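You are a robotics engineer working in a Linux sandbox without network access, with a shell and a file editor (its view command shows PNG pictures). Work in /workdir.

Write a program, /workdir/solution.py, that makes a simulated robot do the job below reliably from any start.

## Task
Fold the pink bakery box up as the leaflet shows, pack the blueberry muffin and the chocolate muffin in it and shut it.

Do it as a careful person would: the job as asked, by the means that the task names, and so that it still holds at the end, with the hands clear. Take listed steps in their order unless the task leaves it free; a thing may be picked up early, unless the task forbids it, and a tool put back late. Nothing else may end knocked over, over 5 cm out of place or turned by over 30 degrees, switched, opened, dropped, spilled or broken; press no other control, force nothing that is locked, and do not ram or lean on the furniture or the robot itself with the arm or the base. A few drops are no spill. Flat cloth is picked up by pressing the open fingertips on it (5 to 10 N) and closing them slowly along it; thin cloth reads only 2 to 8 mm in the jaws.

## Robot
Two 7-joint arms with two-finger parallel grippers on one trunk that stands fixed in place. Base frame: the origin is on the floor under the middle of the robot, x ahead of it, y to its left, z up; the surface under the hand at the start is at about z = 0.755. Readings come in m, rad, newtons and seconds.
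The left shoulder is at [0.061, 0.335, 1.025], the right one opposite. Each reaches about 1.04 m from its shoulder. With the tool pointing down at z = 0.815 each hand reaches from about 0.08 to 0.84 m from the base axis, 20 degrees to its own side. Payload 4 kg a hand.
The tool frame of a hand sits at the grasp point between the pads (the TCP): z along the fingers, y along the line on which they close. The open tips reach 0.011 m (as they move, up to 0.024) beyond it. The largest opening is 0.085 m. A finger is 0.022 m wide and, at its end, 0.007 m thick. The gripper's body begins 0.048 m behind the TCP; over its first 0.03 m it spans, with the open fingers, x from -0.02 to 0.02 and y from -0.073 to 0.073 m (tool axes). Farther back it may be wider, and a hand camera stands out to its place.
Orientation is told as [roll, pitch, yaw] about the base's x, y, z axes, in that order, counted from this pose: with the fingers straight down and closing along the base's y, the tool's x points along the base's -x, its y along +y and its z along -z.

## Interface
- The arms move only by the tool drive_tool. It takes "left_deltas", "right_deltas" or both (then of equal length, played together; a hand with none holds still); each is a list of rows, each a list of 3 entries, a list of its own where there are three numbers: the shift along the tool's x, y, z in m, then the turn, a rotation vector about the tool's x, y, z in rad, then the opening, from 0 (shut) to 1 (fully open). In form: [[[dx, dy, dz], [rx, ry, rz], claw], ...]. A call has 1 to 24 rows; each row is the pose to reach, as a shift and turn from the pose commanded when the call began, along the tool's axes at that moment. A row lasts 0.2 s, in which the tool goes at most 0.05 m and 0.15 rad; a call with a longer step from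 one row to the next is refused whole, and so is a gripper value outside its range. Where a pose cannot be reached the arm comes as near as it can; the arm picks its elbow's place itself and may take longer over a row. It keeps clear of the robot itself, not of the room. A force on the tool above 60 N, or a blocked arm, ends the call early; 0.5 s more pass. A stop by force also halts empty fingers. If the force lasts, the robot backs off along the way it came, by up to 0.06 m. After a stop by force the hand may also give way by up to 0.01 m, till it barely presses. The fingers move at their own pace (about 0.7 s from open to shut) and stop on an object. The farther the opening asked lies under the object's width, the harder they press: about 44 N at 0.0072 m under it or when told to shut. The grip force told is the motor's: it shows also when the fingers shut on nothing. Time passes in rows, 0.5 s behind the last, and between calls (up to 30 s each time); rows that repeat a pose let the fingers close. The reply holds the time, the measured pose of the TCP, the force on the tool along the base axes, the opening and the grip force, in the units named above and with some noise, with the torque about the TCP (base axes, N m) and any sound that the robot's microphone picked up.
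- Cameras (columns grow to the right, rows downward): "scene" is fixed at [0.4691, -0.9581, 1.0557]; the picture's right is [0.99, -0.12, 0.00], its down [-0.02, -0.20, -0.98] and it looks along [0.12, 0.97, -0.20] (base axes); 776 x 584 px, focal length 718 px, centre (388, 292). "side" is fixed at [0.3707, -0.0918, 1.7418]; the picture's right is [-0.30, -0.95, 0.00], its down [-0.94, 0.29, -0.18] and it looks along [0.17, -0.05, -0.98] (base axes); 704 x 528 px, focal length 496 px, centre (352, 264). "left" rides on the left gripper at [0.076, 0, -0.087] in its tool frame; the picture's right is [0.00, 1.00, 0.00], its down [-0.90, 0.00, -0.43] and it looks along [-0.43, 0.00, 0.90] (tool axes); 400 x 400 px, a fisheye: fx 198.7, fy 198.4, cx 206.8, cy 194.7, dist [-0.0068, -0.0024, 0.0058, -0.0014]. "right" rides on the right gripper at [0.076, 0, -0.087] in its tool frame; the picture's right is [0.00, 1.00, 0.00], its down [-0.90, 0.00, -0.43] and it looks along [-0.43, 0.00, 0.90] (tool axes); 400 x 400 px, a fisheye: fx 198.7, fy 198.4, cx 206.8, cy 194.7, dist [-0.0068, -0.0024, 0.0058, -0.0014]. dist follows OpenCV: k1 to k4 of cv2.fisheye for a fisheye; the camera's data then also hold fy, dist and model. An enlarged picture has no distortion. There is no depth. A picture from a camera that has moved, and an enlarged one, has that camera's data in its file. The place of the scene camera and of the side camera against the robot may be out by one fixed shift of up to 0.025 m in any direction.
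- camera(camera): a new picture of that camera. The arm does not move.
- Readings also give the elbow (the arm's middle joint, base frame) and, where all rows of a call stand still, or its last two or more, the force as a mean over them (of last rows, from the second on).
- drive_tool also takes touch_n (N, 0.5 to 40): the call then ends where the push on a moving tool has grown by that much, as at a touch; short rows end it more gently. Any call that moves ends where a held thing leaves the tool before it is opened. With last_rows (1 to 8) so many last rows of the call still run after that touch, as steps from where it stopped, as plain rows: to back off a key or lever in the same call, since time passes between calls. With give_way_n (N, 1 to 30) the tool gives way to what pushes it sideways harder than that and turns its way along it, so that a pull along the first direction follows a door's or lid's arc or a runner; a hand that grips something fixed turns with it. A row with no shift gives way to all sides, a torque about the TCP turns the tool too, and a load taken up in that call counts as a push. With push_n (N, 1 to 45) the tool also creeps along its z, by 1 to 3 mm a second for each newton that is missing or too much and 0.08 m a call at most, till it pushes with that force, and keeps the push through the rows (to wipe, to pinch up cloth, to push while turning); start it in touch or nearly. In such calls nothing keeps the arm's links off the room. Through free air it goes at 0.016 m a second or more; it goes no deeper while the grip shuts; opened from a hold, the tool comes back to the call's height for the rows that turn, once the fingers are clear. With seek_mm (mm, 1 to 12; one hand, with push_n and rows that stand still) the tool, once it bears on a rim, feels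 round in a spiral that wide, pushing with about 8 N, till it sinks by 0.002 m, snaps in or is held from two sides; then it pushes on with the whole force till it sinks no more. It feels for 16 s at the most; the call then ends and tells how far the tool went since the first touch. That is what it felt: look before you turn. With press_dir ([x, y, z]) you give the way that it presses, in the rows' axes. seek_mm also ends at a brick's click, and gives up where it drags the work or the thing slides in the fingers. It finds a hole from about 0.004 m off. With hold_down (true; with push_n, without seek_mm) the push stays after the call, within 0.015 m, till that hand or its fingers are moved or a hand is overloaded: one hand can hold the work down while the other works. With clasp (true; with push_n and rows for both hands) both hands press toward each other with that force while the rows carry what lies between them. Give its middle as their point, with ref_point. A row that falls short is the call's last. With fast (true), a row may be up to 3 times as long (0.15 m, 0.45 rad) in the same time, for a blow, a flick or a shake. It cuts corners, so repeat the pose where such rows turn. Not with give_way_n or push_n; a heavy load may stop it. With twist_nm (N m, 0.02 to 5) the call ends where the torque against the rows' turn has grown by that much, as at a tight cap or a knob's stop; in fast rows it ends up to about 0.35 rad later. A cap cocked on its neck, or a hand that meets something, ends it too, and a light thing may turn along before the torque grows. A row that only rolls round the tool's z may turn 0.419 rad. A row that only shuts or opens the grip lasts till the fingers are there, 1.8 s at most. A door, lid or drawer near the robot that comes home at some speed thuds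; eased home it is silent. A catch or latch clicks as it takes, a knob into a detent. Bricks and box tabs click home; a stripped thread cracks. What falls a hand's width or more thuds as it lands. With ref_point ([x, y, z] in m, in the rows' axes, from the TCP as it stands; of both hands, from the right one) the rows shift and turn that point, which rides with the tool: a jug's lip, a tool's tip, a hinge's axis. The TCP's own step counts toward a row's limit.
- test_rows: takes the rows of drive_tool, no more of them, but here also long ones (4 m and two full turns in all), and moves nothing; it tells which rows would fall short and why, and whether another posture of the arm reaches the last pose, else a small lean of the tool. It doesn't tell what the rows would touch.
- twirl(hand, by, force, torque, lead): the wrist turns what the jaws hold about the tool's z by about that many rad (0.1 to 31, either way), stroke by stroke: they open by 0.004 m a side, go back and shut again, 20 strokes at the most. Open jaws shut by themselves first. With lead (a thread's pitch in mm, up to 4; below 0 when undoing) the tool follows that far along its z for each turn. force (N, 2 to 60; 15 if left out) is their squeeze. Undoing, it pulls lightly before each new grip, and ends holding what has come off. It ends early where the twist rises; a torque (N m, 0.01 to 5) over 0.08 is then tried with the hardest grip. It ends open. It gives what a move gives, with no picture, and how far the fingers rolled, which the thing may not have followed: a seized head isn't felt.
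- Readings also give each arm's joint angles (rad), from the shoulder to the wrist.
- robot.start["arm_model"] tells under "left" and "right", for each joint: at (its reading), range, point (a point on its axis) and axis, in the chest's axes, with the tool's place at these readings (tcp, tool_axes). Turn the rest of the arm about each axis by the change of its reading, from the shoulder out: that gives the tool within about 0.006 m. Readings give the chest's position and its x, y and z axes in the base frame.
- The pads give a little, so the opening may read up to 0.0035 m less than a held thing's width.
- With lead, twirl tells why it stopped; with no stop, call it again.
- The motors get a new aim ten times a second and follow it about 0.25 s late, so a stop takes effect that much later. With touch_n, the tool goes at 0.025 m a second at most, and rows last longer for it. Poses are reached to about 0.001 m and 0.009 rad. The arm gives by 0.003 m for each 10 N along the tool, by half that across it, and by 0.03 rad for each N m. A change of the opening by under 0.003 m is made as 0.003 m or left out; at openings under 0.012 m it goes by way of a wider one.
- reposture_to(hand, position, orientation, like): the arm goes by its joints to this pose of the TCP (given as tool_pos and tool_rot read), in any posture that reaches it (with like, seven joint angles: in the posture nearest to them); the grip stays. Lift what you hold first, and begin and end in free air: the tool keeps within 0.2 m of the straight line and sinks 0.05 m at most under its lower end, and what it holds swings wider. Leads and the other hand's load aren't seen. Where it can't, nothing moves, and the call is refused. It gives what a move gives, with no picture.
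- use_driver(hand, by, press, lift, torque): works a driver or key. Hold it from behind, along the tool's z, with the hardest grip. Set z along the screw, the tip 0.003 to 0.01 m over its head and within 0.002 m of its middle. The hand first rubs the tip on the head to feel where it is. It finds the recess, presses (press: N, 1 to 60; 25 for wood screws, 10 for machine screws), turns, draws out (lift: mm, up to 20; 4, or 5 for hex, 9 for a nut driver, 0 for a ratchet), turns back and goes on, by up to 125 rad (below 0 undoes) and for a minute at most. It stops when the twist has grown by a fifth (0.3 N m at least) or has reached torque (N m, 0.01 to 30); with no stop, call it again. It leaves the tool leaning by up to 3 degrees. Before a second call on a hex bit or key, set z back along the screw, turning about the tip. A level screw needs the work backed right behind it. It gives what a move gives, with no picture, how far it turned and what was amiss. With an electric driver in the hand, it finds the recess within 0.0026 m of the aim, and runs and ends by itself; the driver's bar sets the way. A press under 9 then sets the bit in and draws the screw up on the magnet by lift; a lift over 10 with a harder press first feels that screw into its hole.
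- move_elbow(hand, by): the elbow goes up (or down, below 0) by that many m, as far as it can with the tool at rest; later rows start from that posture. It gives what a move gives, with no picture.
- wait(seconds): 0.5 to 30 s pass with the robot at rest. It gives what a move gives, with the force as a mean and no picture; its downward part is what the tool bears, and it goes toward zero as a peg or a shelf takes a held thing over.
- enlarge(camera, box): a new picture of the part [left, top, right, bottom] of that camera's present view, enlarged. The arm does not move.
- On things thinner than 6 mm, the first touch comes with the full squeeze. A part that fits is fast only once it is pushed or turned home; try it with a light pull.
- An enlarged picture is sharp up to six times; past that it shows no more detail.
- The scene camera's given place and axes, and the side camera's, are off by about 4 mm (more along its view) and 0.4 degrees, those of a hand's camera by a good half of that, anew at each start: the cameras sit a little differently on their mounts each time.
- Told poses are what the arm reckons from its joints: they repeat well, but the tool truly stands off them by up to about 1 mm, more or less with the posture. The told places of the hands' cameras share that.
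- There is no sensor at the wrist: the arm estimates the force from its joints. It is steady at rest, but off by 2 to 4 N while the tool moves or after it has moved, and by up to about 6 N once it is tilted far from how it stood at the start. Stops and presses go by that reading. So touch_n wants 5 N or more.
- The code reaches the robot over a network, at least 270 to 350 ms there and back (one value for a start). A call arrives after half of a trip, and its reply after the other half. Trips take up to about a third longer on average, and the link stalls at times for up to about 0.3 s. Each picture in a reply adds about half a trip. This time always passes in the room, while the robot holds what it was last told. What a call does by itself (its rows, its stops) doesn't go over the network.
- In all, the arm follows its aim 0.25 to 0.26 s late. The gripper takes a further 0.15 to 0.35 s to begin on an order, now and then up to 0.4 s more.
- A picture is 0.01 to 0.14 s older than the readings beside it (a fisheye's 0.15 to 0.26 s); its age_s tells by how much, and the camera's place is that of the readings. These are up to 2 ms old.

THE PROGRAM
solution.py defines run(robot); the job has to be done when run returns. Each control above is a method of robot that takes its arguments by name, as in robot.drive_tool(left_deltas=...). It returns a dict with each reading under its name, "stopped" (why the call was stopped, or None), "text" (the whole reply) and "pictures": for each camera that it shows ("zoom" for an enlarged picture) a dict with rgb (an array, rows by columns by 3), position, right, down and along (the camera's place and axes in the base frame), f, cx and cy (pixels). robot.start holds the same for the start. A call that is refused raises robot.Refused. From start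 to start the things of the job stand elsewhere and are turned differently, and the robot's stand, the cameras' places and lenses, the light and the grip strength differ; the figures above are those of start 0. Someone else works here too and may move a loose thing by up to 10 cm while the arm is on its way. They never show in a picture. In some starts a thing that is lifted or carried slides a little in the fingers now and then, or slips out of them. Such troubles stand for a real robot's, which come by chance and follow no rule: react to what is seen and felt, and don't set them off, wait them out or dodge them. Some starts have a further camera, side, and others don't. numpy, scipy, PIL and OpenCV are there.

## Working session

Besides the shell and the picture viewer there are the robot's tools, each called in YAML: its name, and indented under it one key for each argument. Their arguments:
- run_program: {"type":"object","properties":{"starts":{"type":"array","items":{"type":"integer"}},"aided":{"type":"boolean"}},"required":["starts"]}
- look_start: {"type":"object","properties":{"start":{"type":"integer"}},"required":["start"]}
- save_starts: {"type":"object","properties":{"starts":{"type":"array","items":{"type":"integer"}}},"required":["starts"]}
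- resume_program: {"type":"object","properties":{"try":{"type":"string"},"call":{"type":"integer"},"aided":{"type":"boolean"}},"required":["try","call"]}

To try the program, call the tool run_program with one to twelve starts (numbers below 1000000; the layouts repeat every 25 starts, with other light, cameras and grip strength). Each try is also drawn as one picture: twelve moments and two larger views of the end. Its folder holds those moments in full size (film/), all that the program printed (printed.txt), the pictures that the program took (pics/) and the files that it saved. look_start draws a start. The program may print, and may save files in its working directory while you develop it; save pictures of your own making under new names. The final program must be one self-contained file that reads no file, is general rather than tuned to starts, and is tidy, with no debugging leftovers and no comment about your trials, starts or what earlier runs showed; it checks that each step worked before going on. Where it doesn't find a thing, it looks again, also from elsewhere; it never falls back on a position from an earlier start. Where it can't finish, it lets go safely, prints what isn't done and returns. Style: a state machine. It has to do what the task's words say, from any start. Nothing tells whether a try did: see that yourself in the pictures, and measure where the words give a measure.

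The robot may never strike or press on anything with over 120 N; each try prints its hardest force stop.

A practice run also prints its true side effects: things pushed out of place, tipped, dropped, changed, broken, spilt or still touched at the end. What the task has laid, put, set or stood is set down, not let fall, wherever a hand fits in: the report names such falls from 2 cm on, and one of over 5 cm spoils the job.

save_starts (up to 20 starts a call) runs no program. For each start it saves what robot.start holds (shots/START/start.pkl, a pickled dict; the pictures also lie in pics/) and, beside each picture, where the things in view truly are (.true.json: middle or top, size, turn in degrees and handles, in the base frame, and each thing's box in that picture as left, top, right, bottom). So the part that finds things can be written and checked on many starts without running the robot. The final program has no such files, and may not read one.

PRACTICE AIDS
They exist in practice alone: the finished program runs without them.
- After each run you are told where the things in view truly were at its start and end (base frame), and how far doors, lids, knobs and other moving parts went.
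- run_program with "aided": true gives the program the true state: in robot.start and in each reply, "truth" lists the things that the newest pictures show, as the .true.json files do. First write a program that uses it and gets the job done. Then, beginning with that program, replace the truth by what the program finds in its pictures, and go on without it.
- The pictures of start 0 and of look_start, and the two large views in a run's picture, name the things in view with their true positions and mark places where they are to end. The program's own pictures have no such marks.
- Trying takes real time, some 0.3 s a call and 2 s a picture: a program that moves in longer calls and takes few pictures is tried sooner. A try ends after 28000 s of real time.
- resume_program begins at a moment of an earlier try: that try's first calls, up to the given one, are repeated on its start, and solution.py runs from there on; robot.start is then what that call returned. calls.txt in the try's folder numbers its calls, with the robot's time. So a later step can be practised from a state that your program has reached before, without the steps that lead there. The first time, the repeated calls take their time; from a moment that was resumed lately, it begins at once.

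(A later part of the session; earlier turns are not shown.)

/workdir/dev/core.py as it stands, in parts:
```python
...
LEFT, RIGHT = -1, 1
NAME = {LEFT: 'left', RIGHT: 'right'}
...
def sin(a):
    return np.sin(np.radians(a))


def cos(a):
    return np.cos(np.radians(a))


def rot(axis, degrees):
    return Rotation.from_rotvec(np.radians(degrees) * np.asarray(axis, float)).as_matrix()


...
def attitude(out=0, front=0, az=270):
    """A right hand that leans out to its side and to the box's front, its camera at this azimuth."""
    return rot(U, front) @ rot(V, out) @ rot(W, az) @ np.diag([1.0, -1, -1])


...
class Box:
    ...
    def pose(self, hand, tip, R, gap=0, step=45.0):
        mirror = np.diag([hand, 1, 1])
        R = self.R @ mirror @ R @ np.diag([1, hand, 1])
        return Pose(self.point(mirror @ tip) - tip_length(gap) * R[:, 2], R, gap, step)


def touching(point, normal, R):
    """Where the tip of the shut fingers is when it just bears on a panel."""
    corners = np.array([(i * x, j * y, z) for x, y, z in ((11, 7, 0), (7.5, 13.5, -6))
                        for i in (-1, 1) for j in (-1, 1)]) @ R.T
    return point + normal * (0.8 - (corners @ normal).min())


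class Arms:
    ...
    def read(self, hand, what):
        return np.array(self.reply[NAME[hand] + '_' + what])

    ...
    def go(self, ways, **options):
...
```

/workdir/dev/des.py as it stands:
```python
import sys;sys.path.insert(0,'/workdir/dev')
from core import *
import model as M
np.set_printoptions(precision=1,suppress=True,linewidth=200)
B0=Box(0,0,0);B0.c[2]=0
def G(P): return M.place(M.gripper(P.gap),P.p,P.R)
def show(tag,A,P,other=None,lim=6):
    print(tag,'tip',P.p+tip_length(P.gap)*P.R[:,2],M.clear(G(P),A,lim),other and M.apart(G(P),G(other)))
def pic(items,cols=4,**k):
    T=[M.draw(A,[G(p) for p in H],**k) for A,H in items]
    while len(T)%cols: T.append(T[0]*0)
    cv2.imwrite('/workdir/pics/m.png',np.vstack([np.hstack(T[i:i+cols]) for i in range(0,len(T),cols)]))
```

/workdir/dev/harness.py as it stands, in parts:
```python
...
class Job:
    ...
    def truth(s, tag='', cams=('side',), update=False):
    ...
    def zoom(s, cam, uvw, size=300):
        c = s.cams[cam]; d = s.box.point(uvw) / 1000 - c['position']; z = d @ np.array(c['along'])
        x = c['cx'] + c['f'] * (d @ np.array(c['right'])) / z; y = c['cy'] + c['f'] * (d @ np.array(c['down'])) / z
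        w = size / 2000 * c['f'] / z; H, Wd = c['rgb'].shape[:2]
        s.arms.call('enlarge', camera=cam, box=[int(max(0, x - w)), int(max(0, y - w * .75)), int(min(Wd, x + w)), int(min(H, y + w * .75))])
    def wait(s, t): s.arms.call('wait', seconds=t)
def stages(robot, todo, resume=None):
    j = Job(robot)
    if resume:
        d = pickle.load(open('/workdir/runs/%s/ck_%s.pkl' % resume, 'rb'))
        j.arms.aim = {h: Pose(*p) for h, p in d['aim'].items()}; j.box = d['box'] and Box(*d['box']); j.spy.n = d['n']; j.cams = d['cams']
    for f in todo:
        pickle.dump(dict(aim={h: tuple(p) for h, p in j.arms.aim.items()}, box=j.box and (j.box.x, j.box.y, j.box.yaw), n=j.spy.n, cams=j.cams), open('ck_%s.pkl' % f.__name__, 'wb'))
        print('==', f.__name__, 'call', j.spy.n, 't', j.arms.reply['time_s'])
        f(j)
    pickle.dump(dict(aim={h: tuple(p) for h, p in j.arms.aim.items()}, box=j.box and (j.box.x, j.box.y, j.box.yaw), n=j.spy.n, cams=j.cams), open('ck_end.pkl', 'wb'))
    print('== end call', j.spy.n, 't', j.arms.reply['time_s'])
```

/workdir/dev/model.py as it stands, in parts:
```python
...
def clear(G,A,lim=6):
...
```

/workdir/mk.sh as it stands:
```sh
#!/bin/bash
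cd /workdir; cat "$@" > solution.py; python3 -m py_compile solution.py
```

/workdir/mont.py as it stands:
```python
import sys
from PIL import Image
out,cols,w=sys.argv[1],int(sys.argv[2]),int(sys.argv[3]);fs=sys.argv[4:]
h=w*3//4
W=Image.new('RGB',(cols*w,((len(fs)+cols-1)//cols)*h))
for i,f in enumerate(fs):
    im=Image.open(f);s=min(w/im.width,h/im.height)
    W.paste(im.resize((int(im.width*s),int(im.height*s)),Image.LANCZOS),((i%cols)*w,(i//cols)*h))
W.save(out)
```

View /workdir/pics/m.png

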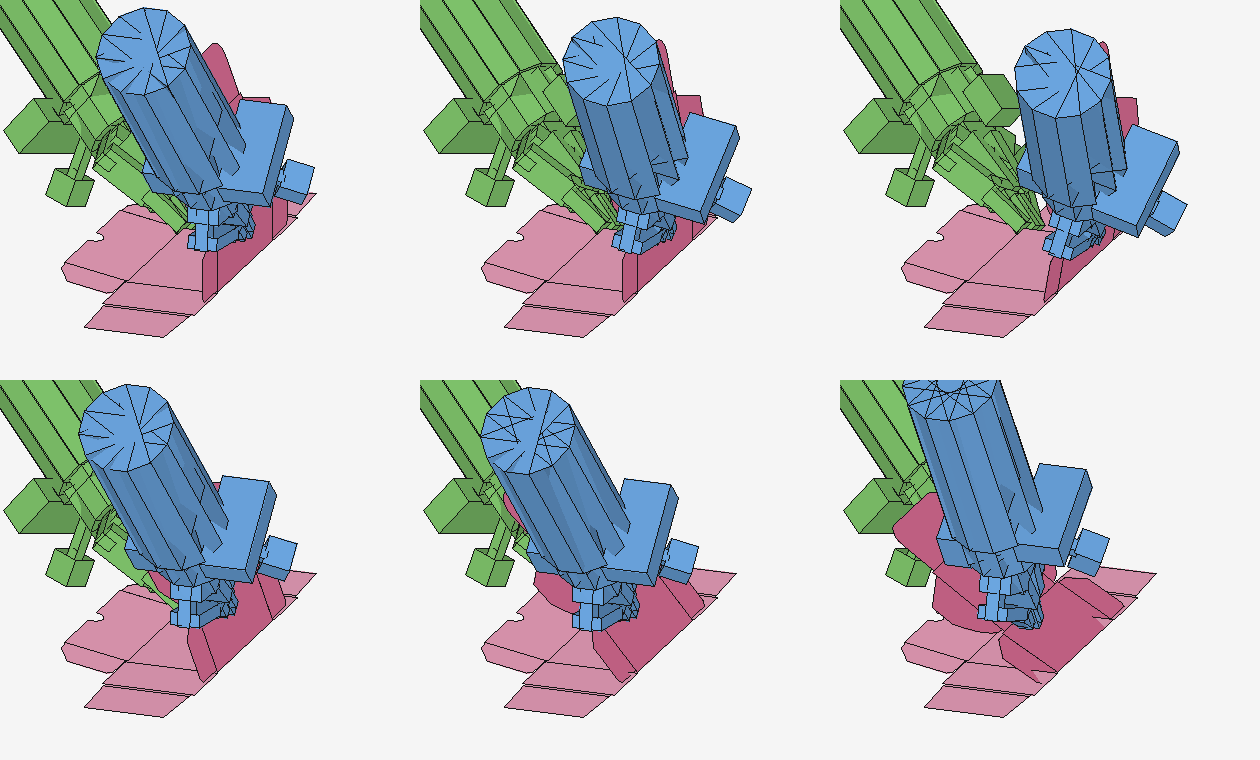

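```bash
cd /workdir; cat > dev/e6.py <<'E'
EDGE=333
def along(a): return np.array([0,cos(a),sin(a)])
def drag(j):
    j.truth('start',update=True);B=j.box
    T=Box(EDGE+80,B.y-20,-90)
    R=attitude(0,0,180)
    def at(B,c,z,step): return {h:B.pose(h,(123.7+c,-h*(51.5+c),z),R,0,step) for h in NAME}
    def way(L): return {h:[d[h] for d in L] for h in NAME}
    j.go(way([at(B,9,70,45),at(B,9,8,30),at(B,9,-1.5,5),at(B,2,-1.5,5)]))
    j.go(way([at(Box(*(np.array([B.x,B.y,B.yaw])*(1-f)+f*np.array([T.x,T.y,T.yaw]))),2,-1.5,15) for f in np.linspace(0,1,4)[1:]]+[at(T,0,-1.5,5)]))
    j.go(way([at(T,5,3,5),at(T,5,70,45)]))
    j.box=T;j.truth('drag',update=True)
def prelift(j):
    B=j.box;R=attitude(25,0,180);Q=attitude(15,25,90)
    p=touching(np.array([30,68,.8]),W,R)
    j.go({RIGHT:[B.pose(RIGHT,p+15*W,R),B.pose(RIGHT,p-6*W,R,0,6)],LEFT:[B.pose(LEFT,(35,-140,60),Q)]})
    def on(b,f):
        p=43.5*V+87*along(180-b)+61.5*along(180-b-f)-11*Q[:,0]+16*Q[:,2];p[0]=35
        return B.pose(LEFT,p,Q,0,14)
    path=[(0,-5),(0,5),(0,15),(2,25),(6,33),(14,38),(25,40),(36,42),(48,44)]
    j.go({LEFT:[B.pose(LEFT,(35,-135,-18),Q)]+[on(*a) for a in path[:5]]});j.truth('a')
    j.go({LEFT:[on(*a) for a in path[5:]]});j.truth('b');j.zoom('scene',(0,0,40),400);j.wait(2)
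    j.go({LEFT:[on(*a) for a in ((30,35),(15,25))]+[B.pose(LEFT,(35,-135,60),Q)]});j.truth('c')
    j.go({RIGHT:[B.pose(RIGHT,p+10*W,R,0,6),B.pose(RIGHT,(120,60,110),R)]});j.truth('d')
def hold(j):
    B=j.box;R=attitude(25,50,270);p=touching(np.array([50,-22,.8]),W,R)
    j.go({LEFT:[B.pose(LEFT,p+100*W-20*V,R),B.pose(LEFT,p+15*W,R,0,20),B.pose(LEFT,p-6*W,R,0,6)],RIGHT:B.pose(RIGHT,(160,190,110),attitude(45,0,0))})
    j.truth('held',update=True);j.zoom('scene',(0,60,40),400)
def back(j):
    B=j.box
    def lid(b,l,r,d,R,u=48,step=15):
        p=43.5*V+62*along(b)+r*along(b+l)+d*along(b+l-90)+u*U
        return B.pose(RIGHT,p,R,0,step)
    def on(a,R): return B.pose(RIGHT,touching(43.5*V+50*along(a)+40*U+.8*W,along(a-90),R),R,0,12)
    R=attitude(45,0,0)
    j.go({RIGHT:[B.pose(RIGHT,(110,205,40),R),B.pose(RIGHT,(100,205,14),R),B.pose(RIGHT,(50,205,14),R,0,15)]});j.truth('under');j.zoom('scene',(0,60,40),400)
    j.go({RIGHT:[lid(b,l,102,d,attitude(45,0,az)) for b,l,d,az in ((22,5,24,10),(35,12,24,30),(48,20,20,55),(60,28,14,80),(72,35,12,90))]});j.truth('up');j.zoom('scene',(0,60,60),400)
    R=attitude(45,0,90)
    j.go({RIGHT:[lid(80,28,50,13,R,44),lid(86,20,15,13,R,40),on(90,R)]});j.truth('90')
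    j.go({RIGHT:[on(a,R) for a in (105,120)]});j.truth('120')
    j.go({RIGHT:[on(135,attitude(42,0,90)),on(150,attitude(38,0,90))]});j.truth('150');j.zoom('scene',(0,0,40),400);j.wait(5)
    j.go({RIGHT:[on(a,R) for a in (130,110,90,75)]+[B.pose(RIGHT,(150,100,100),R)]});j.truth('rest');j.zoom('scene',(0,60,60),400)
def run(robot): stages(robot,[drag,prelift,hold,back])
E
./mk.sh dev/core.py dev/harness.py dev/e6.py; python3 -O dev/dry.py 22
```

```text
start 22 calls 16 t 48
```

run_program:
  starts: [22]
  aided: true

```text
start 22: the program ran to its end; ended at 70 s after 37 calls; force stops 0; side effects: muffin box is still touched; picture: runs/024_start22/film.png
truly, at the start (base frame, m): pink bakery box middle [0.506, -0.135, 0.756], turned -91.0 degrees; blueberry muffin middle [0.478, 0.162, 0.787], turned 84.0 degrees; pink bakery box inside top [0.51, -0.135, 0.757], turned -91.0 degrees; chocolate muffin middle [0.577, 0.152, 0.787], turned 124.0 degrees; muffin board middle [0.528, 0.157, 0.761], turned -96.0 degrees; pink bakery box right outer wall middle [0.505, -0.242, 0.756], turned to -0.0 degrees (shut 90.0, open 0.0); pink bakery box right wall top middle [0.504, -0.275, 0.756], turned to -0.0 degrees (shut 90.0, open 0.0); pink bakery box right front ear middle [0.432, -0.226, 0.756], turned to -0.0 degrees (shut 90.0, open 0.0); pink bakery box right inner wall middle [0.504, -0.308, 0.756], turned to -0.0 degrees (shut 90.0, open 0.0); pink bakery box right back ear middle [0.577, -0.228, 0.756], turned to 0.0 degrees (shut 90.0, open 0.0); pink bakery box front wall middle [0.432, -0.134, 0.756], turned to 0.0 degrees (shut 90.0, open 0.0); pink bakery box left inner wall middle [0.508, 0.038, 0.756], turned to -0.0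 degrees (shut 90.0, open 0.0); pink bakery box back wall middle [0.58, -0.136, 0.756], turned to -0.0 degrees (shut 90.0, open 0.0); pink bakery box right lid wing middle [0.653, -0.227, 0.756], turned to 0.0 degrees (shut 90.0, open 0.0); pink bakery box left wall top middle [0.507, 0.005, 0.756], turned to -0.0 degrees (shut 90.0, open 0.0); pink bakery box lid middle [0.654, -0.137, 0.756], turned to -0.0 degrees (shut 90.0, open 0.0)
truly, at the end (base frame, m): pink bakery box middle [0.417, -0.156, 0.756], turned -92.0 degrees; blueberry muffin middle [0.478, 0.162, 0.787], turned 84.0 degrees; pink bakery box inside top [0.421, -0.156, 0.757], turned -92.0 degrees; chocolate muffin middle [0.577, 0.152, 0.787], turned 124.0 degrees; pink bakery box left front ear middle [0.348, -0.061, 0.757], turned to 0.0 degrees (shut 90.0, open 0.0); pink bakery box left outer wall middle [0.421, -0.049, 0.756], turned to 0.0 degrees (shut 90.0, open 0.0); pink bakery box front wall middle [0.343, -0.153, 0.757], turned to 1.2 degrees (shut 90.0, open 0.0); pink bakery box right lid wing middle [0.471, -0.248, 0.859], turned to -1.3 degrees (shut 90.0, open 0.0); pink bakery box left back ear middle [0.468, -0.065, 0.785], turned to -0.6 degrees (shut 90.0, open 0.0); pink bakery box left wall top middle [0.422, -0.015, 0.756], turned to 0.1 degrees (shut 90.0, open 0.0); pink bakery box back wall middle [0.465, -0.157, 0.787], turned to 82.9 degrees (shut 90.0, open 0.0); pink bakery box left inner wall middle [0.423, 0.017, 0.756], turned to -0.0 degrees (shut 90.0, open 0.0); pink bakery box right back ear middle [0.462, -0.249, 0.785], turned to -0.6 degrees (shut 90.0, open 0.0); pink bakery box left lid wing middle [0.476, -0.067, 0.859], turned to 0.0 degrees (shut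 90.0, open 0.0); pink bakery box lid middle [0.473, -0.157, 0.86], turned to 1.1 degrees (shut 90.0, open 0.0); pink bakery box right front ear middle [0.342, -0.246, 0.757], turned to 0.1 degrees (shut 90.0, open 0.0)
truly, parts that move: pink bakery box right outer wall turns from 90 (shut) to 0 (open) degrees: -0 at the start, -0 to 0.5 on the way, 0.1 at the end; pink bakery box right wall top turns from 90 (shut) to 0 (open) degrees: -0 at the start, -0 to -0 on the way, 0 at the end; pink bakery box right front ear turns from 90 (shut) to 0 (open) degrees: -0 at the start, -0 to 0.1 on the way, 0.1 at the end; pink bakery box right inner wall turns from 90 (shut) to 0 (open) degrees: -0 at the start, -0 to -0 on the way, -0 at the end; pink bakery box right back ear turns from 90 (shut) to 0 (open) degrees: 0 at the start, -11.9 to 0.1 on the way, -0.6 at the end; pink bakery box front wall turns from 90 (shut) to 0 (open) degrees: 0 at the start, 0 to 8.1 on the way, 1.2 at the end; pink bakery box left inner wall turns from 90 (shut) to 0 (open) degrees: -0 at the start, -0 to -0 on the way, -0 at the end; pink bakery box back wall turns from 90 (shut) to 0 (open) degrees: -0 at the start, -0 to 143.8 on the way, 82.9 at the end
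== drag call 0 t 0.0
[1] start  | None (-91.0, 0) F [0.1 0.1 0. ] [ 0.5 -0.1  0. ]
[5] drag  | [-1.  7.  1.] (-89.0, 0) F [-0.3 -0.3 -2.3] [ 1.2 -1.1  0.1]
== prelift call 5 t 9.5
[8] a bw=17 fw=8 | [ 0.1  3.  14. ] (-89.0, 17) F [-4.1  0.  -3.2] [ 1.1 -5.1 12.7]
[10] b bw=64 fw=6 | [-0.6 25.  40. ] (-89.0, 64) F [-3.3 -0.3 -3. ] [ 1.5 -4.9 12.5]
[14] c bw=30 fw=1 | [ 0.1  7.  23. ] (-89.0, 30) F [-0.4 -0.3 -3.2] [ 1.2 -4.8 12.6]
[16] d bw=30 fw=1 | [ 0.1  7.  23. ] (-89.0, 30) F [-0.8  0.  -1.8] [ 1.2 -0.9 -1.7]
== hold call 16 t 33.6
[19] held bw=28 fw=1 | [0. 1. 1.] (-89.0, 0) F [-2.4  0.4  8.4] [ 0.5 -2.1 -1.9]
== back call 20 t 42.4
[22] under bw=28 fw=1 rlw=1 | [-1.  0.  1.] (-88.0, 0) F [-4.2  1.4 10.5] [ 5.6 -6.4  1.7]
[25] up bw=90 fw=1 l=8 tf=1 | [-1.  1.  1.] (-88.0, 0) F [-3.8  1.5 10. ] [ 3.  -1.2  0.2]
[28] 90 bw=93 fw=1 l=3 rlw=7 | [-1.  1.  1.] (-88.0, 0) F [-3.4  1.1  9.8] [ 2.  -2.6 -0.1]
[30] 120 bw=116 fw=1 l=1 rlw=1 | [ 1. -2.  1.] (-90.0, 0) F [-3.9  0.5  9.6] [ 5.1 -3.  -1.3]
[32] 150 bw=144 fw=1 l=1 lbe=-11 rbe=-11 rlw=1 | [ 0.9 -3.   1. ] (-92.0, 0) F [-4.1  0.1  9.5] [ 3.7 -2.7  4.8]
[36] rest bw=83 fw=1 l=1 rlw=-1 | [ 1.9 -4.   1. ] (-92.0, 0) F [-4.1  0.1  9.5] [ 0.3 -2.6 -2. ]
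== end call 37 t 69.1
```

```bash
cd /workdir; ls runs/024_start22/pics | grep zoom | grep png; python3 mont.py pics/m.png 3 520 runs/024_start22/pics/*zoom*.png
```

```text
014_zoom.png
026_zoom.png
030_zoom.png
034_zoom.png
042_zoom.png
047_zoom.png
```

View /workdir/pics/m.png

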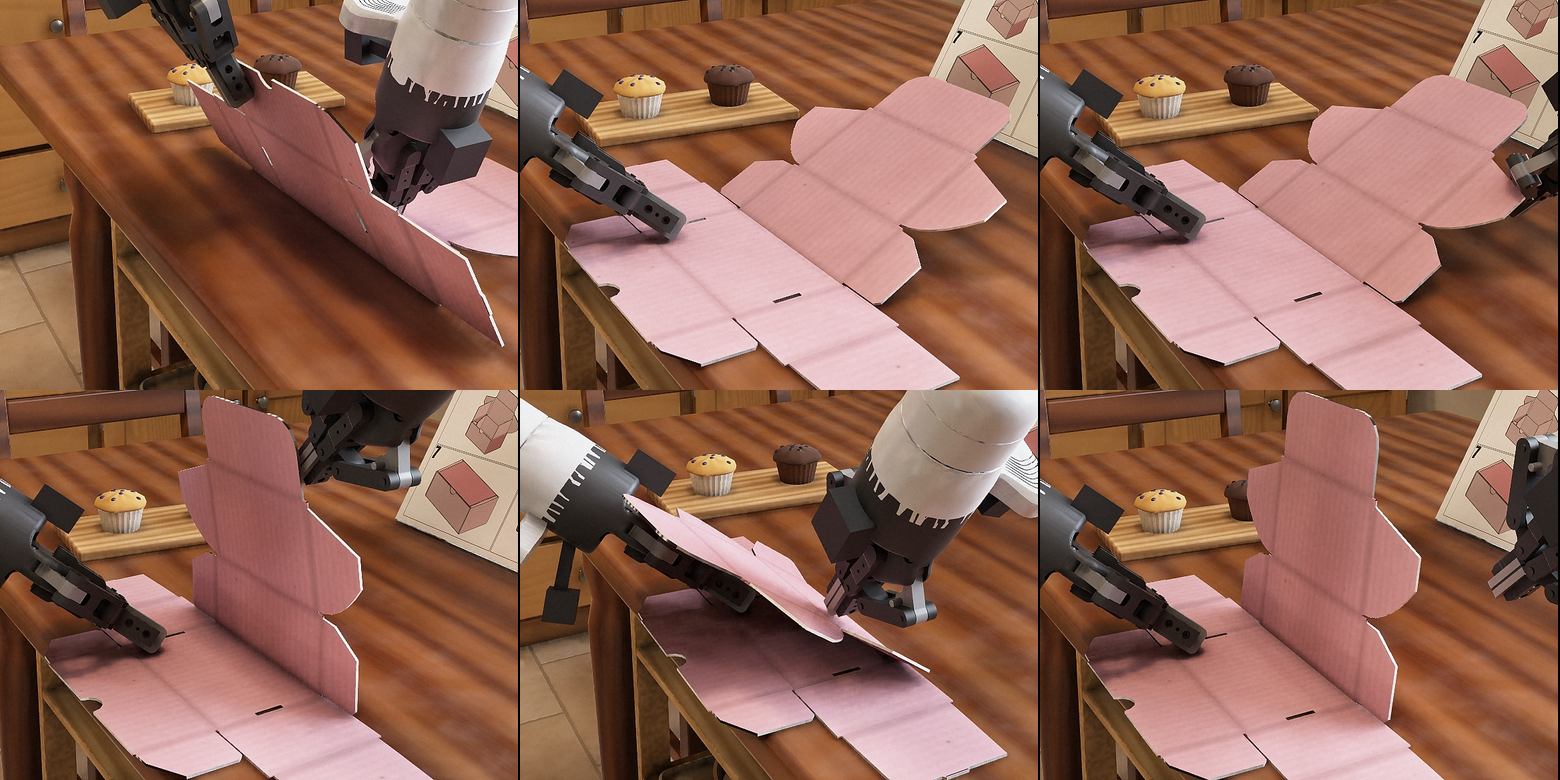

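```bash
cd /workdir; cat > t.py <<'E'
import sys;sys.path.insert(0,'dev')
from des import *
import itertools
def ear(side,a,R,h,r=28,wall=86):
    Q=rot(U,(90-wall)*-side)
    p=np.array([0,43.5*side,.8])+Q@np.array([73.5+r*cos(a),-side*r*sin(a),h])
    return B0.pose(RIGHT,touching(p,Q@np.array([sin(a),side*cos(a),0]),R),R)
def score(side,R,h,pr=False):
    m=99
    for a in (0,30,60,90,120,150):
        n='rbe' if side>0 else 'rfe'
        A=dict(bw=86,fw=86,rbe=88);A[n]=a
        P=ear(side,a,R,h);c=M.clear(G(P),A,30)
        if pr: print(a,{k:v for k,v in c.items() if v[0]<9})
        own=c.pop(n)[0]
        m=min(m,min(v[0] for v in c.values()),99 if own>-1 else own)
    return m
for side in (1,-1):
    res=sorted([(score(side,attitude(o,f,az),h),o,f,az,h) for o in (20,35,45,55,62) for f in (-8,0,8) for az in (90,180,225,270) for h in (20,32)],reverse=True)
    print(res[:10]);_,o,f,az,h=res[0];score(side,attitude(o,f,az),h,True)
E
time python3 t.py
```

```text
[(8.2, 62, 0, 270, 32), (8.2, 62, 0, 90, 32), (8.0, 55, 0, 90, 20), (7.4, 55, 0, 270, 20), (4.5, 62, 0, 270, 20), (4.5, 62, 0, 90, 20), (4.5, 55, 0, 270, 32), (4.5, 55, 0, 90, 32), (3.3, 62, -8, 270, 20), (3.3, 62, -8, 90, 20)]
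0 {'rbe': (-0.5, 'pad+')}
30 {'rbe': (0.4, 'pad+')}
60 {'rbe': (0.5, 'pad+')}
90 {'rbe': (0.0, 'pad+')}
120 {'rbe': (0.4, 'pad+')}
150 {'rbe': (0.3, 'pad+'), 'rlw': (8.2, 'spr+')}
[(11.6, 62, 0, 270, 32), (11.6, 62, 0, 90, 32), (11.0, 55, 0, 270, 32), (11.0, 55, 0, 90, 32), (10.7, 45, 0, 270, 32), (10.6, 62, 8, 270, 32), (10.6, 62, 8, 90, 32), (10.5, 35, 0, 270, 32), (9.6, 55, 0, 270, 20), (9.6, 55, 0, 90, 20)]
0 {'rfe': (-0.5, 'pad+')}
30 {'rfe': (0.6, 'pad+')}
60 {'rfe': (0.7, 'pad+')}
90 {'rfe': (0.0, 'pad+')}
120 {'rfe': (0.3, 'pad+')}
150 {'rfe': (0.2, 'pad+')}
real	1m11.880s
user	1m11.284s
sys	0m0.145s
```

```bash
cd /workdir; cat > dev/e7.py <<'E'
def along(a): return np.array([0,cos(a),sin(a)])
def front(j):
    j.truth('start',update=True)
    B=j.box;R=attitude(50,0,90);Q=attitude(15,25,90);p=touching(np.array([58,25,.8]),W,R);H=j.arms.aim[LEFT]
    j.go({RIGHT:[B.pose(RIGHT,(170,20,100),R),B.pose(RIGHT,p+20*W+20*U,R),B.pose(RIGHT,p+5*W,R,0,15),B.pose(RIGHT,p-9*W,R,0,6)]})
    def on(a):
        if a<105: p=np.array([35,-43.5-61.5*cos(a),61.5*sin(a)])-11*Q[:,0]+16*Q[:,2];p[0]=35
        else: p=touching(np.array([35,-43.5-47*cos(a),47*sin(a)+.8]),np.array([0,-sin(a),-cos(a)]),Q)
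        return B.pose(LEFT,p,Q,0,14)
    j.go({LEFT:[H._replace(p=H.p+12*W,step=6),B.pose(LEFT,(50,-140,60),attitude(20,35,270)),B.pose(LEFT,(35,-140,40),Q),B.pose(LEFT,(35,-135,-18),Q)]+[on(a) for a in range(-5,156,10)]})
    j.truth('155');j.zoom('scene',(0,0,40));j.wait(5)
    j.go({LEFT:[on(a) for a in (135,115,95,75)]+[B.pose(LEFT,(45,-100,100),Q)]})
    j.go({RIGHT:[B.pose(RIGHT,p+5*W,R,0,6),B.pose(RIGHT,p+90*W+70*U-25*V,R)]})
    j.truth('rest',update=True)
def ears(j,hand):
    B=j.box;R=attitude(55,0,270);Q=attitude(22,10,270);p=touching(np.array([8,0,.8]),W,Q)
    def on(side,a,h=24): return B.pose(hand,touching(np.array([73.5+28*cos(a),side*(43.5-28*sin(a)),h]),np.array([sin(a),side*cos(a),0]),R),R,0,12)
    j.go({-hand:[B.pose(-hand,p+100*W+20*U-25*V,Q)],hand:B.pose(hand,(150,-20,100),R)})
    j.go({-hand:[B.pose(-hand,p+12*W,Q,0,25),B.pose(-hand,p-10*W,Q,0,6)],hand:[B.pose(hand,(150,0,30),R),B.pose(hand,(150,75,24),R)]})
    for side in (1,-1):
        j.go({hand:[B.pose(hand,(150,75*side,24),R),B.pose(hand,(102,72*side,24),R)]+[on(side,a) for a in range(0,156,15)]+[on(side,156)]})
        j.truth('156');j.zoom('scene',(0,0,40));j.wait(5)
        j.go({hand:[on(side,a) for a in (135,115,95,75)]+[B.pose(hand,(150,10*side,24),R)]})
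        j.truth('rest')
    j.go({-hand:[B.pose(-hand,p+10*W,Q,0,6),B.pose(-hand,p+100*W+20*U-25*V,Q)],hand:B.pose(hand,(150,-20,100),R)})
    j.truth('free',update=True)
def ears_left(j): ears(j,LEFT)
def ears_right(j): ears(j,RIGHT)
def run(robot): stages(robot,[front,ears_left,ears_right],('024_start22','end'))
E
./mk.sh dev/core.py dev/harness.py dev/e7.py; tail -3 runs/024_start22/calls.txt
```

```text
35 69.1 s drive_tool
36 69.4 s camera
37 69.8 s enlarge
```

resume_program:
  try: "024_start22"
  call: 35
  aided: true

```text
start 22: the program ran to its end; ended at 171 s after 42 calls; force stops 0; side effects: none; picture: runs/025_start22/film.png
truly, at the start (base frame, m): pink bakery box middle [0.506, -0.135, 0.756], turned -91.0 degrees; blueberry muffin middle [0.478, 0.162, 0.787], turned 84.0 degrees; pink bakery box inside top [0.51, -0.135, 0.757], turned -91.0 degrees; chocolate muffin middle [0.577, 0.152, 0.787], turned 124.0 degrees; muffin board middle [0.528, 0.157, 0.761], turned -96.0 degrees; pink bakery box right outer wall middle [0.505, -0.242, 0.756], turned to -0.0 degrees (shut 90.0, open 0.0); pink bakery box right wall top middle [0.504, -0.275, 0.756], turned to -0.0 degrees (shut 90.0, open 0.0); pink bakery box right front ear middle [0.432, -0.226, 0.756], turned to -0.0 degrees (shut 90.0, open 0.0); pink bakery box right inner wall middle [0.504, -0.308, 0.756], turned to -0.0 degrees (shut 90.0, open 0.0); pink bakery box right back ear middle [0.577, -0.228, 0.756], turned to 0.0 degrees (shut 90.0, open 0.0); pink bakery box front wall middle [0.432, -0.134, 0.756], turned to 0.0 degrees (shut 90.0, open 0.0); pink bakery box left inner wall middle [0.508, 0.038, 0.756], turned to -0.0 degrees (shut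 90.0, open 0.0); pink bakery box back wall middle [0.58, -0.136, 0.756], turned to -0.0 degrees (shut 90.0, open 0.0); pink bakery box right lid wing middle [0.653, -0.227, 0.756], turned to 0.0 degrees (shut 90.0, open 0.0); pink bakery box left wall top middle [0.507, 0.005, 0.756], turned to -0.0 degrees (shut 90.0, open 0.0); pink bakery box lid middle [0.654, -0.137, 0.756], turned to -0.0 degrees (shut 90.0, open 0.0)
truly, at the end (base frame, m): pink bakery box middle [0.44, -0.158, 0.756], turned -94.0 degrees; blueberry muffin middle [0.478, 0.162, 0.787], turned 84.0 degrees; pink bakery box inside top [0.444, -0.158, 0.757], turned -94.0 degrees; chocolate muffin middle [0.577, 0.152, 0.787], turned 124.0 degrees; pink bakery box front wall middle [0.395, -0.155, 0.787], turned to 88.2 degrees (shut 90.0, open 0.0); pink bakery box lid middle [0.51, -0.162, 0.857], turned to 0.3 degrees (shut 90.0, open 0.0); pink bakery box left front ear middle [0.402, -0.063, 0.785], turned to 1.7 degrees (shut 90.0, open 0.0); pink bakery box right front ear middle [0.39, -0.247, 0.785], turned to 0.5 degrees (shut 90.0, open 0.0); pink bakery box left lid wing middle [0.516, -0.072, 0.857], turned to 0.0 degrees (shut 90.0, open 0.0); pink bakery box left back ear middle [0.478, -0.084, 0.789], turned to 82.6 degrees (shut 90.0, open 0.0); pink bakery box tuck flap middle [0.528, -0.164, 0.925], turned to 1.1 degrees (shut 90.0, open 0.0); pink bakery box back wall middle [0.491, -0.161, 0.786], turned to 74.7 degrees (shut 90.0, open 0.0); pink bakery box right inner wall middle [0.429, -0.331, 0.757], turned to -0.0 degrees (shut 90.0, open 0.0); pink bakery box right wall top middle [0.431, -0.298, 0.756], turned to 1.1 degrees (shut 90.0, open 0.0); pink bakery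 box left outer wall middle [0.446, -0.051, 0.756], turned to 0.2 degrees (shut 90.0, open 0.0); pink bakery box right outer wall middle [0.433, -0.265, 0.756], turned to 0.0 degrees (shut 90.0, open 0.0)
truly, parts that move: pink bakery box right outer wall turns from 90 (shut) to 0 (open) degrees: -0 at the start, -0 to 0.8 on the way, 0 at the end; pink bakery box right wall top turns from 90 (shut) to 0 (open) degrees: -0 at the start, -0 to 1.3 on the way, 1.1 at the end; pink bakery box right front ear turns from 90 (shut) to 0 (open) degrees: -0 at the start, -27.7 to 14.6 on the way, 0.5 at the end; pink bakery box right inner wall turns from 90 (shut) to 0 (open) degrees: -0 at the start, -0 to -0 on the way, -0 at the end; pink bakery box right back ear turns from 90 (shut) to 0 (open) degrees: 0 at the start, -11.9 to 140.6 on the way, 82.1 at the end; pink bakery box front wall turns from 90 (shut) to 0 (open) degrees: 0 at the start, 0 to 150.3 on the way, 88.2 at the end; pink bakery box left inner wall turns from 90 (shut) to 0 (open) degrees: -0 at the start, -0 to -0 on the way, -0 at the end; pink bakery box back wall turns from 90 (shut) to 0 (open) degrees: -0 at the start, -0 to 143.8 on the way, 74.7 at the end
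== front call 37 t 69.1
[38] start bw=83 fw=1 l=1 rlw=-1 | [ 1.9 -4.   1. ] (-92.0, 0) F [-4.1  0.1  9.5] [ 0.3 -2.6 -2. ]
[42] 155 bw=83 fw=148 l=1 lfe=-21 rfe=-21 rlw=-1 | [-1.1  3.   1. ] (-93.0, 0) F [-7.9  2.   7.7] [ 2.5 -2.9 16. ]
[47] rest bw=82 fw=88 l=1 lfe=-13 rfe=-13 rlw=-1 tf=1 | [-1.1  3.   1. ] (-93.0, 0) F [-0.4  1.  -2.5] [ 1.  -2.1 -1. ]
== ears_left call 47 t 96.1
[51] 156 bw=74 fw=88 lbe=142 lfe=-13 rfe=-13 | [0. 0. 1.] (-93.0, 0) F [-2.6  2.6 -2.5] [-0.1 -6.1 21.5]
[55] rest bw=73 fw=88 lbe=83 lfe=-13 rfe=-13 | [0. 0. 1.] (-93.0, 0) F [-1.1 -0.3 -2.3] [ 0.2 -6.  21. ]
[57] 156 bw=73 fw=101 lbe=83 lfe=15 lwt=2 rfe=-13 row=1 | [ 8.4 12.5  1. ] (-106.0, 0) F [-5.3  7.4  0.4] [ 9.3 -9.5 17.1]
[61] rest bw=73 fw=88 lbe=83 lfe=2 lwt=1 rfe=-13 | [ 8.4 12.5  1. ] (-109.0, 0) F [-2.   1.1 -2.5] [ 5.7 -6.9 19.5]
[63] free bw=73 fw=88 lfe=2 lwt=1 rfe=-13 rlw=-1 tf=1 | [6.6 8.4 1. ] (-109.0, 0) F [-1.5  0.7 -2.4] [ 2.7 -0.4 -2.1]
== ears_right call 63 t 134.6
[67] 156 bw=76 fw=88 lbe=83 lfe=2 rbe=140 rfe=-13 rlw=-1 | [0.9 0.3 1. ] (-109.0, 0) F [-2.6  4.4 13.6] [ 0.2 -3.7  0.8]
[71] rest bw=75 fw=88 lbe=83 lfe=2 rbe=82 rfe=-13 rlw=-1 | [0.9 0.3 1. ] (-109.0, 0) F [-2.2  4.  13.3] [ 2.8 -1.   0.5]
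[73] 156 bw=75 fw=100 lbe=83 lfe=2 lwt=1 rbe=82 rfe=14 rwt=1 | [-8.4 15.1  1. ] (-95.0, 0) F [5.2 1.4 8.1] [-0.1 -3.3 -0.7]
[77] rest bw=75 fw=88 lbe=83 lfe=2 lwt=1 rbe=82 rwt=1 | [-8.  14.2  1. ] (-93.0, 0) F [3.8 1.2 8.1] [ 2.8 -2.8 -0.9]
[79] free bw=75 fw=88 lbe=83 lfe=2 rwt=1 tf=1 | [-7.7 10.   1. ] (-94.0, 0) F [-0.4 -0.1 -2.3] [ 1.2 -0.7 -0.8]
== end call 79 t 170.0
```

```bash
cd /workdir; python3 mont.py pics/m.png 3 520 runs/025_start22/pics/*zoom*.png
```

```text
(no output)
```

View /workdir/pics/m.png

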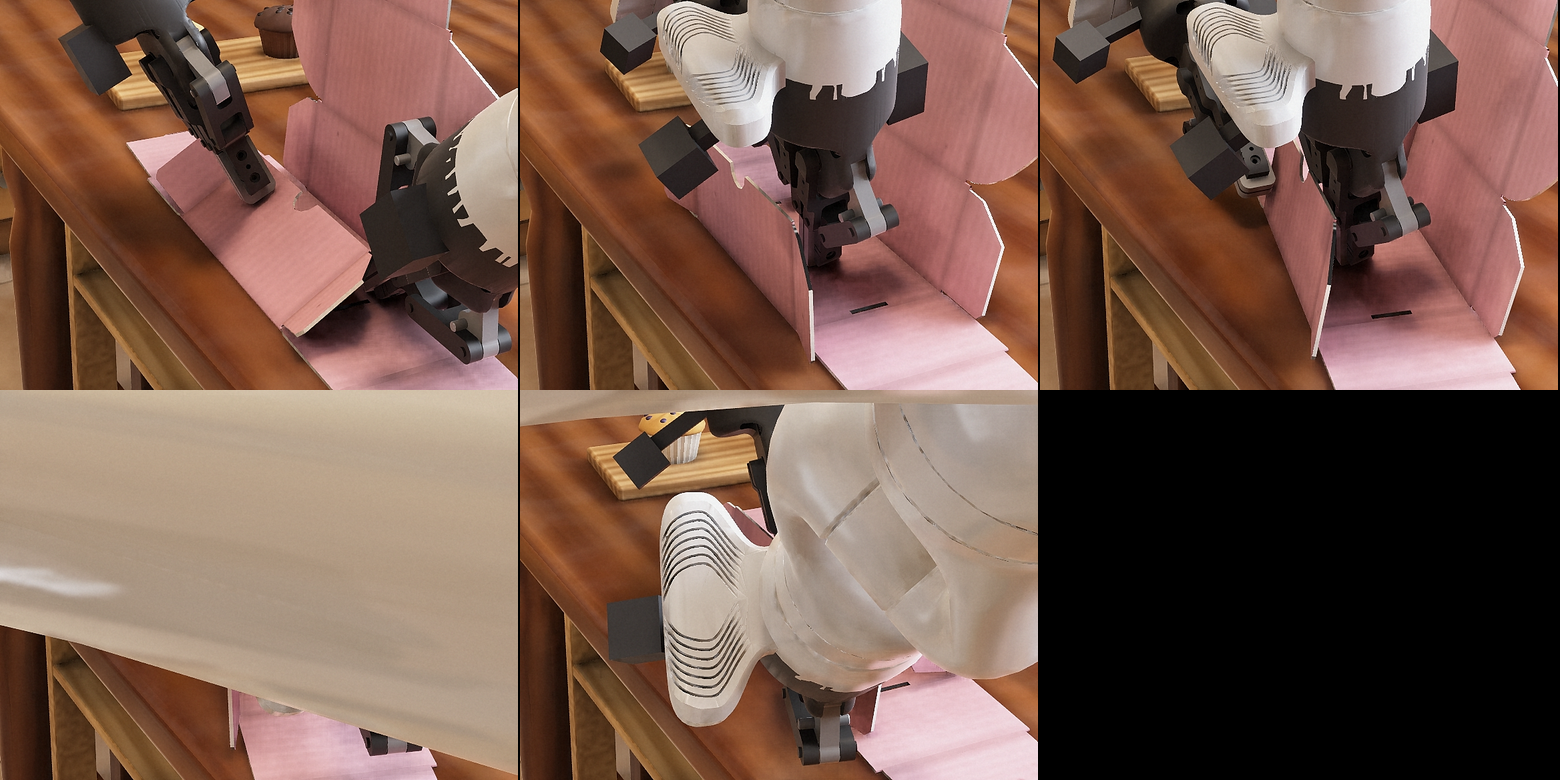

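```bash
cd /workdir; sed -n 33,50p runs/025_start22/calls.txt
python3 - <<'E'
import re
s=open('dev/e7.py').read()
s=s.replace("Q=attitude(22,10,270);p=touching(np.array([8,0,.8]),W,Q)","Q=attitude(22,0,270);p=touching(np.array([8,-22,.8]),W,Q)")
s=s.replace("def on(side,a,h=24)","def on(side,a,h=12)").replace("p+100*W+20*U-25*V","p+100*W+20*U")
s=s.replace("(150,75*side,24)","(150,75*side,20)").replace("(102,72*side,24)","(102,72*side,12)")
s=s.replace("""+[on(side,a) for a in range(0,156,15)]+[on(side,156)]})""","""+[on(side,a) for a in range(0,46,15)]});j.truth('45')
        j.go({hand:[on(side,a) for a in range(60,156,15)]+[on(side,158)]})""").replace(";j.zoom('scene',(0,0,40));j.wait(5)\n        j.go",";j.wait(5)\n        j.go")
s=s.replace("[front,ears_left,ears_right],('024_start22','end')","[ears_left,ears_right],('025_start22','ears_left')")
open('dev/e7.py','w').write(s)
s=open('dev/harness.py').read()
s=s.replace("j.spy.n = d['n']","j.spy.n = resume_call")
s=s.replace("def stages(robot, todo, resume=None):","def stages(robot, todo, resume=None, resume_call=0):")
open('dev/harness.py','w').write(s)
E
sed -i "s/('025_start22','ears_left')/('025_start22','ears_left'),44/" dev/e7.py; ./mk.sh dev/core.py dev/harness.py dev/e7.py
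```

```text
33 59.9 s enlarge
34 65.9 s wait
35 69.1 s drive_tool
36 69.4 s camera
37 72.6 s drive_tool
38 78.3 s drive_tool
39 83.9 s drive_tool
40 84.2 s camera
41 84.7 s enlarge
42 90.7 s wait
43 94.0 s drive_tool
44 96.1 s drive_tool
45 96.4 s camera
46 103.0 s drive_tool
47 105.5 s drive_tool
48 109.5 s drive_tool
49 109.8 s camera
50 110.3 s enlarge
```

resume_program:
  try: "025_start22"
  call: 44
  aided: true

```text
start 22: the program ran to its end; ended at 173 s after 36 calls; force stops 0; side effects: none; picture: runs/026_start22/film.png
truly, at the start (base frame, m): pink bakery box middle [0.506, -0.135, 0.756], turned -91.0 degrees; blueberry muffin middle [0.478, 0.162, 0.787], turned 84.0 degrees; pink bakery box inside top [0.51, -0.135, 0.757], turned -91.0 degrees; chocolate muffin middle [0.577, 0.152, 0.787], turned 124.0 degrees; muffin board middle [0.528, 0.157, 0.761], turned -96.0 degrees; pink bakery box right outer wall middle [0.505, -0.242, 0.756], turned to -0.0 degrees (shut 90.0, open 0.0); pink bakery box right wall top middle [0.504, -0.275, 0.756], turned to -0.0 degrees (shut 90.0, open 0.0); pink bakery box right front ear middle [0.432, -0.226, 0.756], turned to -0.0 degrees (shut 90.0, open 0.0); pink bakery box right inner wall middle [0.504, -0.308, 0.756], turned to -0.0 degrees (shut 90.0, open 0.0); pink bakery box right back ear middle [0.577, -0.228, 0.756], turned to 0.0 degrees (shut 90.0, open 0.0); pink bakery box front wall middle [0.432, -0.134, 0.756], turned to 0.0 degrees (shut 90.0, open 0.0); pink bakery box left inner wall middle [0.508, 0.038, 0.756], turned to -0.0 degrees (shut 90.0, open 0.0); pink bakery box back wall middle [0.58, -0.136, 0.756], turned to -0.0 degrees (shut 90.0, open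 0.0); pink bakery box right lid wing middle [0.653, -0.227, 0.756], turned to 0.0 degrees (shut 90.0, open 0.0); pink bakery box left wall top middle [0.507, 0.005, 0.756], turned to -0.0 degrees (shut 90.0, open 0.0); pink bakery box lid middle [0.654, -0.137, 0.756], turned to -0.0 degrees (shut 90.0, open 0.0)
truly, at the end (base frame, m): pink bakery box middle [0.401, -0.147, 0.756], turned -92.0 degrees; blueberry muffin middle [0.478, 0.162, 0.787], turned 84.0 degrees; pink bakery box inside top [0.405, -0.148, 0.757], turned -92.0 degrees; chocolate muffin middle [0.577, 0.152, 0.787], turned 124.0 degrees; pink bakery box lid middle [0.491, -0.151, 0.85], turned to 0.6 degrees (shut 90.0, open 0.0); pink bakery box front wall middle [0.357, -0.146, 0.787], turned to 88.7 degrees (shut 90.0, open 0.0); pink bakery box left front ear middle [0.378, -0.071, 0.785], turned to 84.7 degrees (shut 90.0, open 0.0); pink bakery box left back ear middle [0.444, -0.075, 0.79], turned to 88.1 degrees (shut 90.0, open 0.0); pink bakery box right inner wall middle [0.395, -0.32, 0.756], turned to -0.0 degrees (shut 90.0, open 0.0); pink bakery box left lid wing middle [0.494, -0.06, 0.849], turned to 0.0 degrees (shut 90.0, open 0.0); pink bakery box back wall middle [0.459, -0.149, 0.784], turned to 63.4 degrees (shut 90.0, open 0.0); pink bakery box right wall top middle [0.396, -0.288, 0.756], turned to -0.0 degrees (shut 90.0, open 0.0); pink bakery box right front ear middle [0.372, -0.225, 0.785], turned to 72.9 degrees (shut 90.0, open 0.0); pink bakery box right lid wing middle [0.488, -0.241, 0.849], turned to -1.2 degrees (shut 90.0, open 0.0); pink bakery box tuck flap middle [0.521, -0.152, 0.913], turned to 1.1 degrees (shut 90.0, open 0.0); pink bakery box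 right outer wall middle [0.397, -0.254, 0.756], turned to 0.1 degrees (shut 90.0, open 0.0)
truly, parts that move: pink bakery box right outer wall turns from 90 (shut) to 0 (open) degrees: -0 at the start, -0 to 0.5 on the way, 0.1 at the end; pink bakery box right wall top turns from 90 (shut) to 0 (open) degrees: -0 at the start, -0 to -0 on the way, -0 at the end; pink bakery box right front ear turns from 90 (shut) to 0 (open) degrees: -0 at the start, -27.7 to 126 on the way, 72.9 at the end; pink bakery box right inner wall turns from 90 (shut) to 0 (open) degrees: -0 at the start, -0 to -0 on the way, -0 at the end; pink bakery box right back ear turns from 90 (shut) to 0 (open) degrees: 0 at the start, -0.6 to 172 on the way, 101.6 at the end; pink bakery box front wall turns from 90 (shut) to 0 (open) degrees: 0 at the start, 0 to 150.3 on the way, 88.7 at the end; pink bakery box left inner wall turns from 90 (shut) to 0 (open) degrees: -0 at the start, -0 to -0 on the way, -0 at the end; pink bakery box back wall turns from 90 (shut) to 0 (open) degrees: -0 at the start, -0 to 92.6 on the way, 63.4 at the end
== ears_left call 44 t 96.1
[48] 45 bw=93 fw=88 l=1 lbe=46 lfe=-13 rfe=-13 | [0. 0. 1.] (-93.0, 0) F [-0.5  0.7 -3. ] [ 0.8 -5.3 21. ]
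[50] 156 bw=77 fw=88 l=1 lbe=151 lfe=-13 rfe=-13 | [0. 0. 1.] (-93.0, 0) F [-4.4  2.2 -1.8] [ 0.9 -5.3 21.1]
[53] rest bw=76 fw=88 l=1 lbe=88 lfe=-13 rfe=-13 | [0. 0. 1.] (-93.0, 0) F [-1.8 -0.8 -1.8] [ 1.  -5.5 21.1]
[55] 45 bw=76 fw=92 l=1 lbe=88 lfe=41 rfe=-13 | [0. 0. 1.] (-93.0, 0) F [-4.   2.  -1.9] [ 1.1 -5.1 20.9]
[57] 156 bw=76 fw=81 l=1 lbe=88 lfe=156 rfe=-13 | [0. 0. 1.] (-93.0, 0) F [ 0.   1.6 -1.4] [ 1.1 -4.7 20.9]
[60] rest bw=76 fw=80 l=1 lbe=88 lfe=91 rfe=-13 | [0. 0. 1.] (-93.0, 0) F [-0.3 -1.3 -1.8] [ 1.2 -4.9 21. ]
[62] free bw=76 fw=80 l=1 lfe=91 rfe=-13 rlw=-1 tf=1 | [0. 0. 1.] (-93.0, 0) F [-0.6  0.2 -1.2] [ 2.2 -1.8 -3.5]
== ears_right call 62 t 136.3
[66] 45 bw=84 fw=92 l=1 lbe=88 lfe=85 rbe=20 rfe=-13 rlw=-1 | [ -4.2 -15.2   1. ] (-92.0, 0) F [ 3.4  0.6 14.3] [ 1.4 -0.9 -0.1]
[68] 156 bw=63 fw=92 l=1 lbe=88 lfe=85 rbe=172 rfe=-13 rlw=-1 | [ -4.2 -15.2   1. ] (-92.0, 0) F [ 3.3  0.8 13.3] [-0.8 -1.4 -0.9]
[71] rest bw=63 fw=92 l=1 lbe=88 lfe=85 rbe=102 rfe=-13 rlw=-1 | [ -4.2 -15.2   1. ] (-92.0, 0) F [ 3.1  0.8 13.8] [-0.2 -1.9  0. ]
[73] 45 bw=63 fw=92 lbe=88 lfe=85 rbe=102 rfe=34 | [ -7.2 -15.4   1. ] (-93.0, 0) F [ 2.6  2.2 13.2] [-0.3 -2.6 -1.1]
[75] 156 bw=63 fw=92 lbe=88 lfe=85 rbe=102 rfe=126 rlw=-1 | [ -7.2 -15.4   1. ] (-93.0, 0) F [ 2.4  2.  13.1] [ 2.6 -3.3 -0.4]
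[78] rest bw=63 fw=92 lbe=88 lfe=85 rbe=102 rfe=92 | [ -7.2 -15.4   1. ] (-93.0, 0) F [ 2.2  2.4 13.5] [ 0.7 -0.9 -1.9]
[80] free bw=63 fw=89 lbe=88 lfe=85 rfe=73 rlw=-1 tf=1 | [ -7.  -19.4   1. ] (-92.0, 0) F [-1.4 -0.6 -3.5] [ 1.1 -1.7 -0.9]
== end call 80 t 172.2
```

```bash
cd /workdir; cat > t.py <<'E'
import sys;sys.path.insert(0,'dev')
from des import *
A=dict(bw=76,fw=80,lbe=88,lfe=91,rfe=-13)
Q=attitude(22,0,270);p=touching(np.array([8,-22,.8]),W,Q)
for f in (1,.7,.5,.3,.1,0): show(f,A,B0.pose(LEFT,p+f*(100*W+20*U),Q),lim=10)
R=attitude(55,0,270)
for t in ((150,-20,100),(150,-10,60),(150,0,30),(150,40,25),(150,75,20),(102,72,12)): show(t,A,B0.pose(RIGHT,t,R),lim=10)
E
python3 t.py; ls runs/026_start22/pics | grep side | tail -22 | tr '\n' ' '; grep -n "STOP\|TXT" runs/026_start22/printed.txt
```

```text
1 tip [-28.  -22.  104.2] {} None
0.7 tip [-22.  -22.   74.2] {} None
0.5 tip [-18.  -22.   54.2] {} None
0.3 tip [-14.  -22.   34.2] {'lfe': (9.6, 'cpl+')} None
0.1 tip [-10.  -22.   14.2] {'lfe': (-4.0, 'cpl+')} None
0 tip [ -8.  -22.    4.2] {'base': (0.4, 'pad+'), 'fw': (8.8, 'spr+'), 'lfe': (-6.7, 'cpl+'), 'table': (1.6, 'pad+')} None
(150, -20, 100) tip [150. -20. 100.] {} None
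(150, -10, 60) tip [150. -10.  60.] {} None
(150, 0, 30) tip [150.   0.  30.] {} None
(150, 40, 25) tip [150.  40.  25.] {} None
(150, 75, 20) tip [150.  75.  20.] {} None
(102, 72, 12) tip [102.  72.  12.] {'rbe': (9.2, 'hull+'), 'table': (4.4, 'fol-')} None
076_side.json 076_side.png 079_side.json 079_side.png 083_side.json 083_side.png 085_side.json 085_side.png 090_side.json 090_side.png 092_side.json 092_side.png 096_side.json 096_side.png 098_side.json 098_side.png 101_side.json 101_side.png 104_side.json 104_side.png 107_side.json 107_side.png 
```

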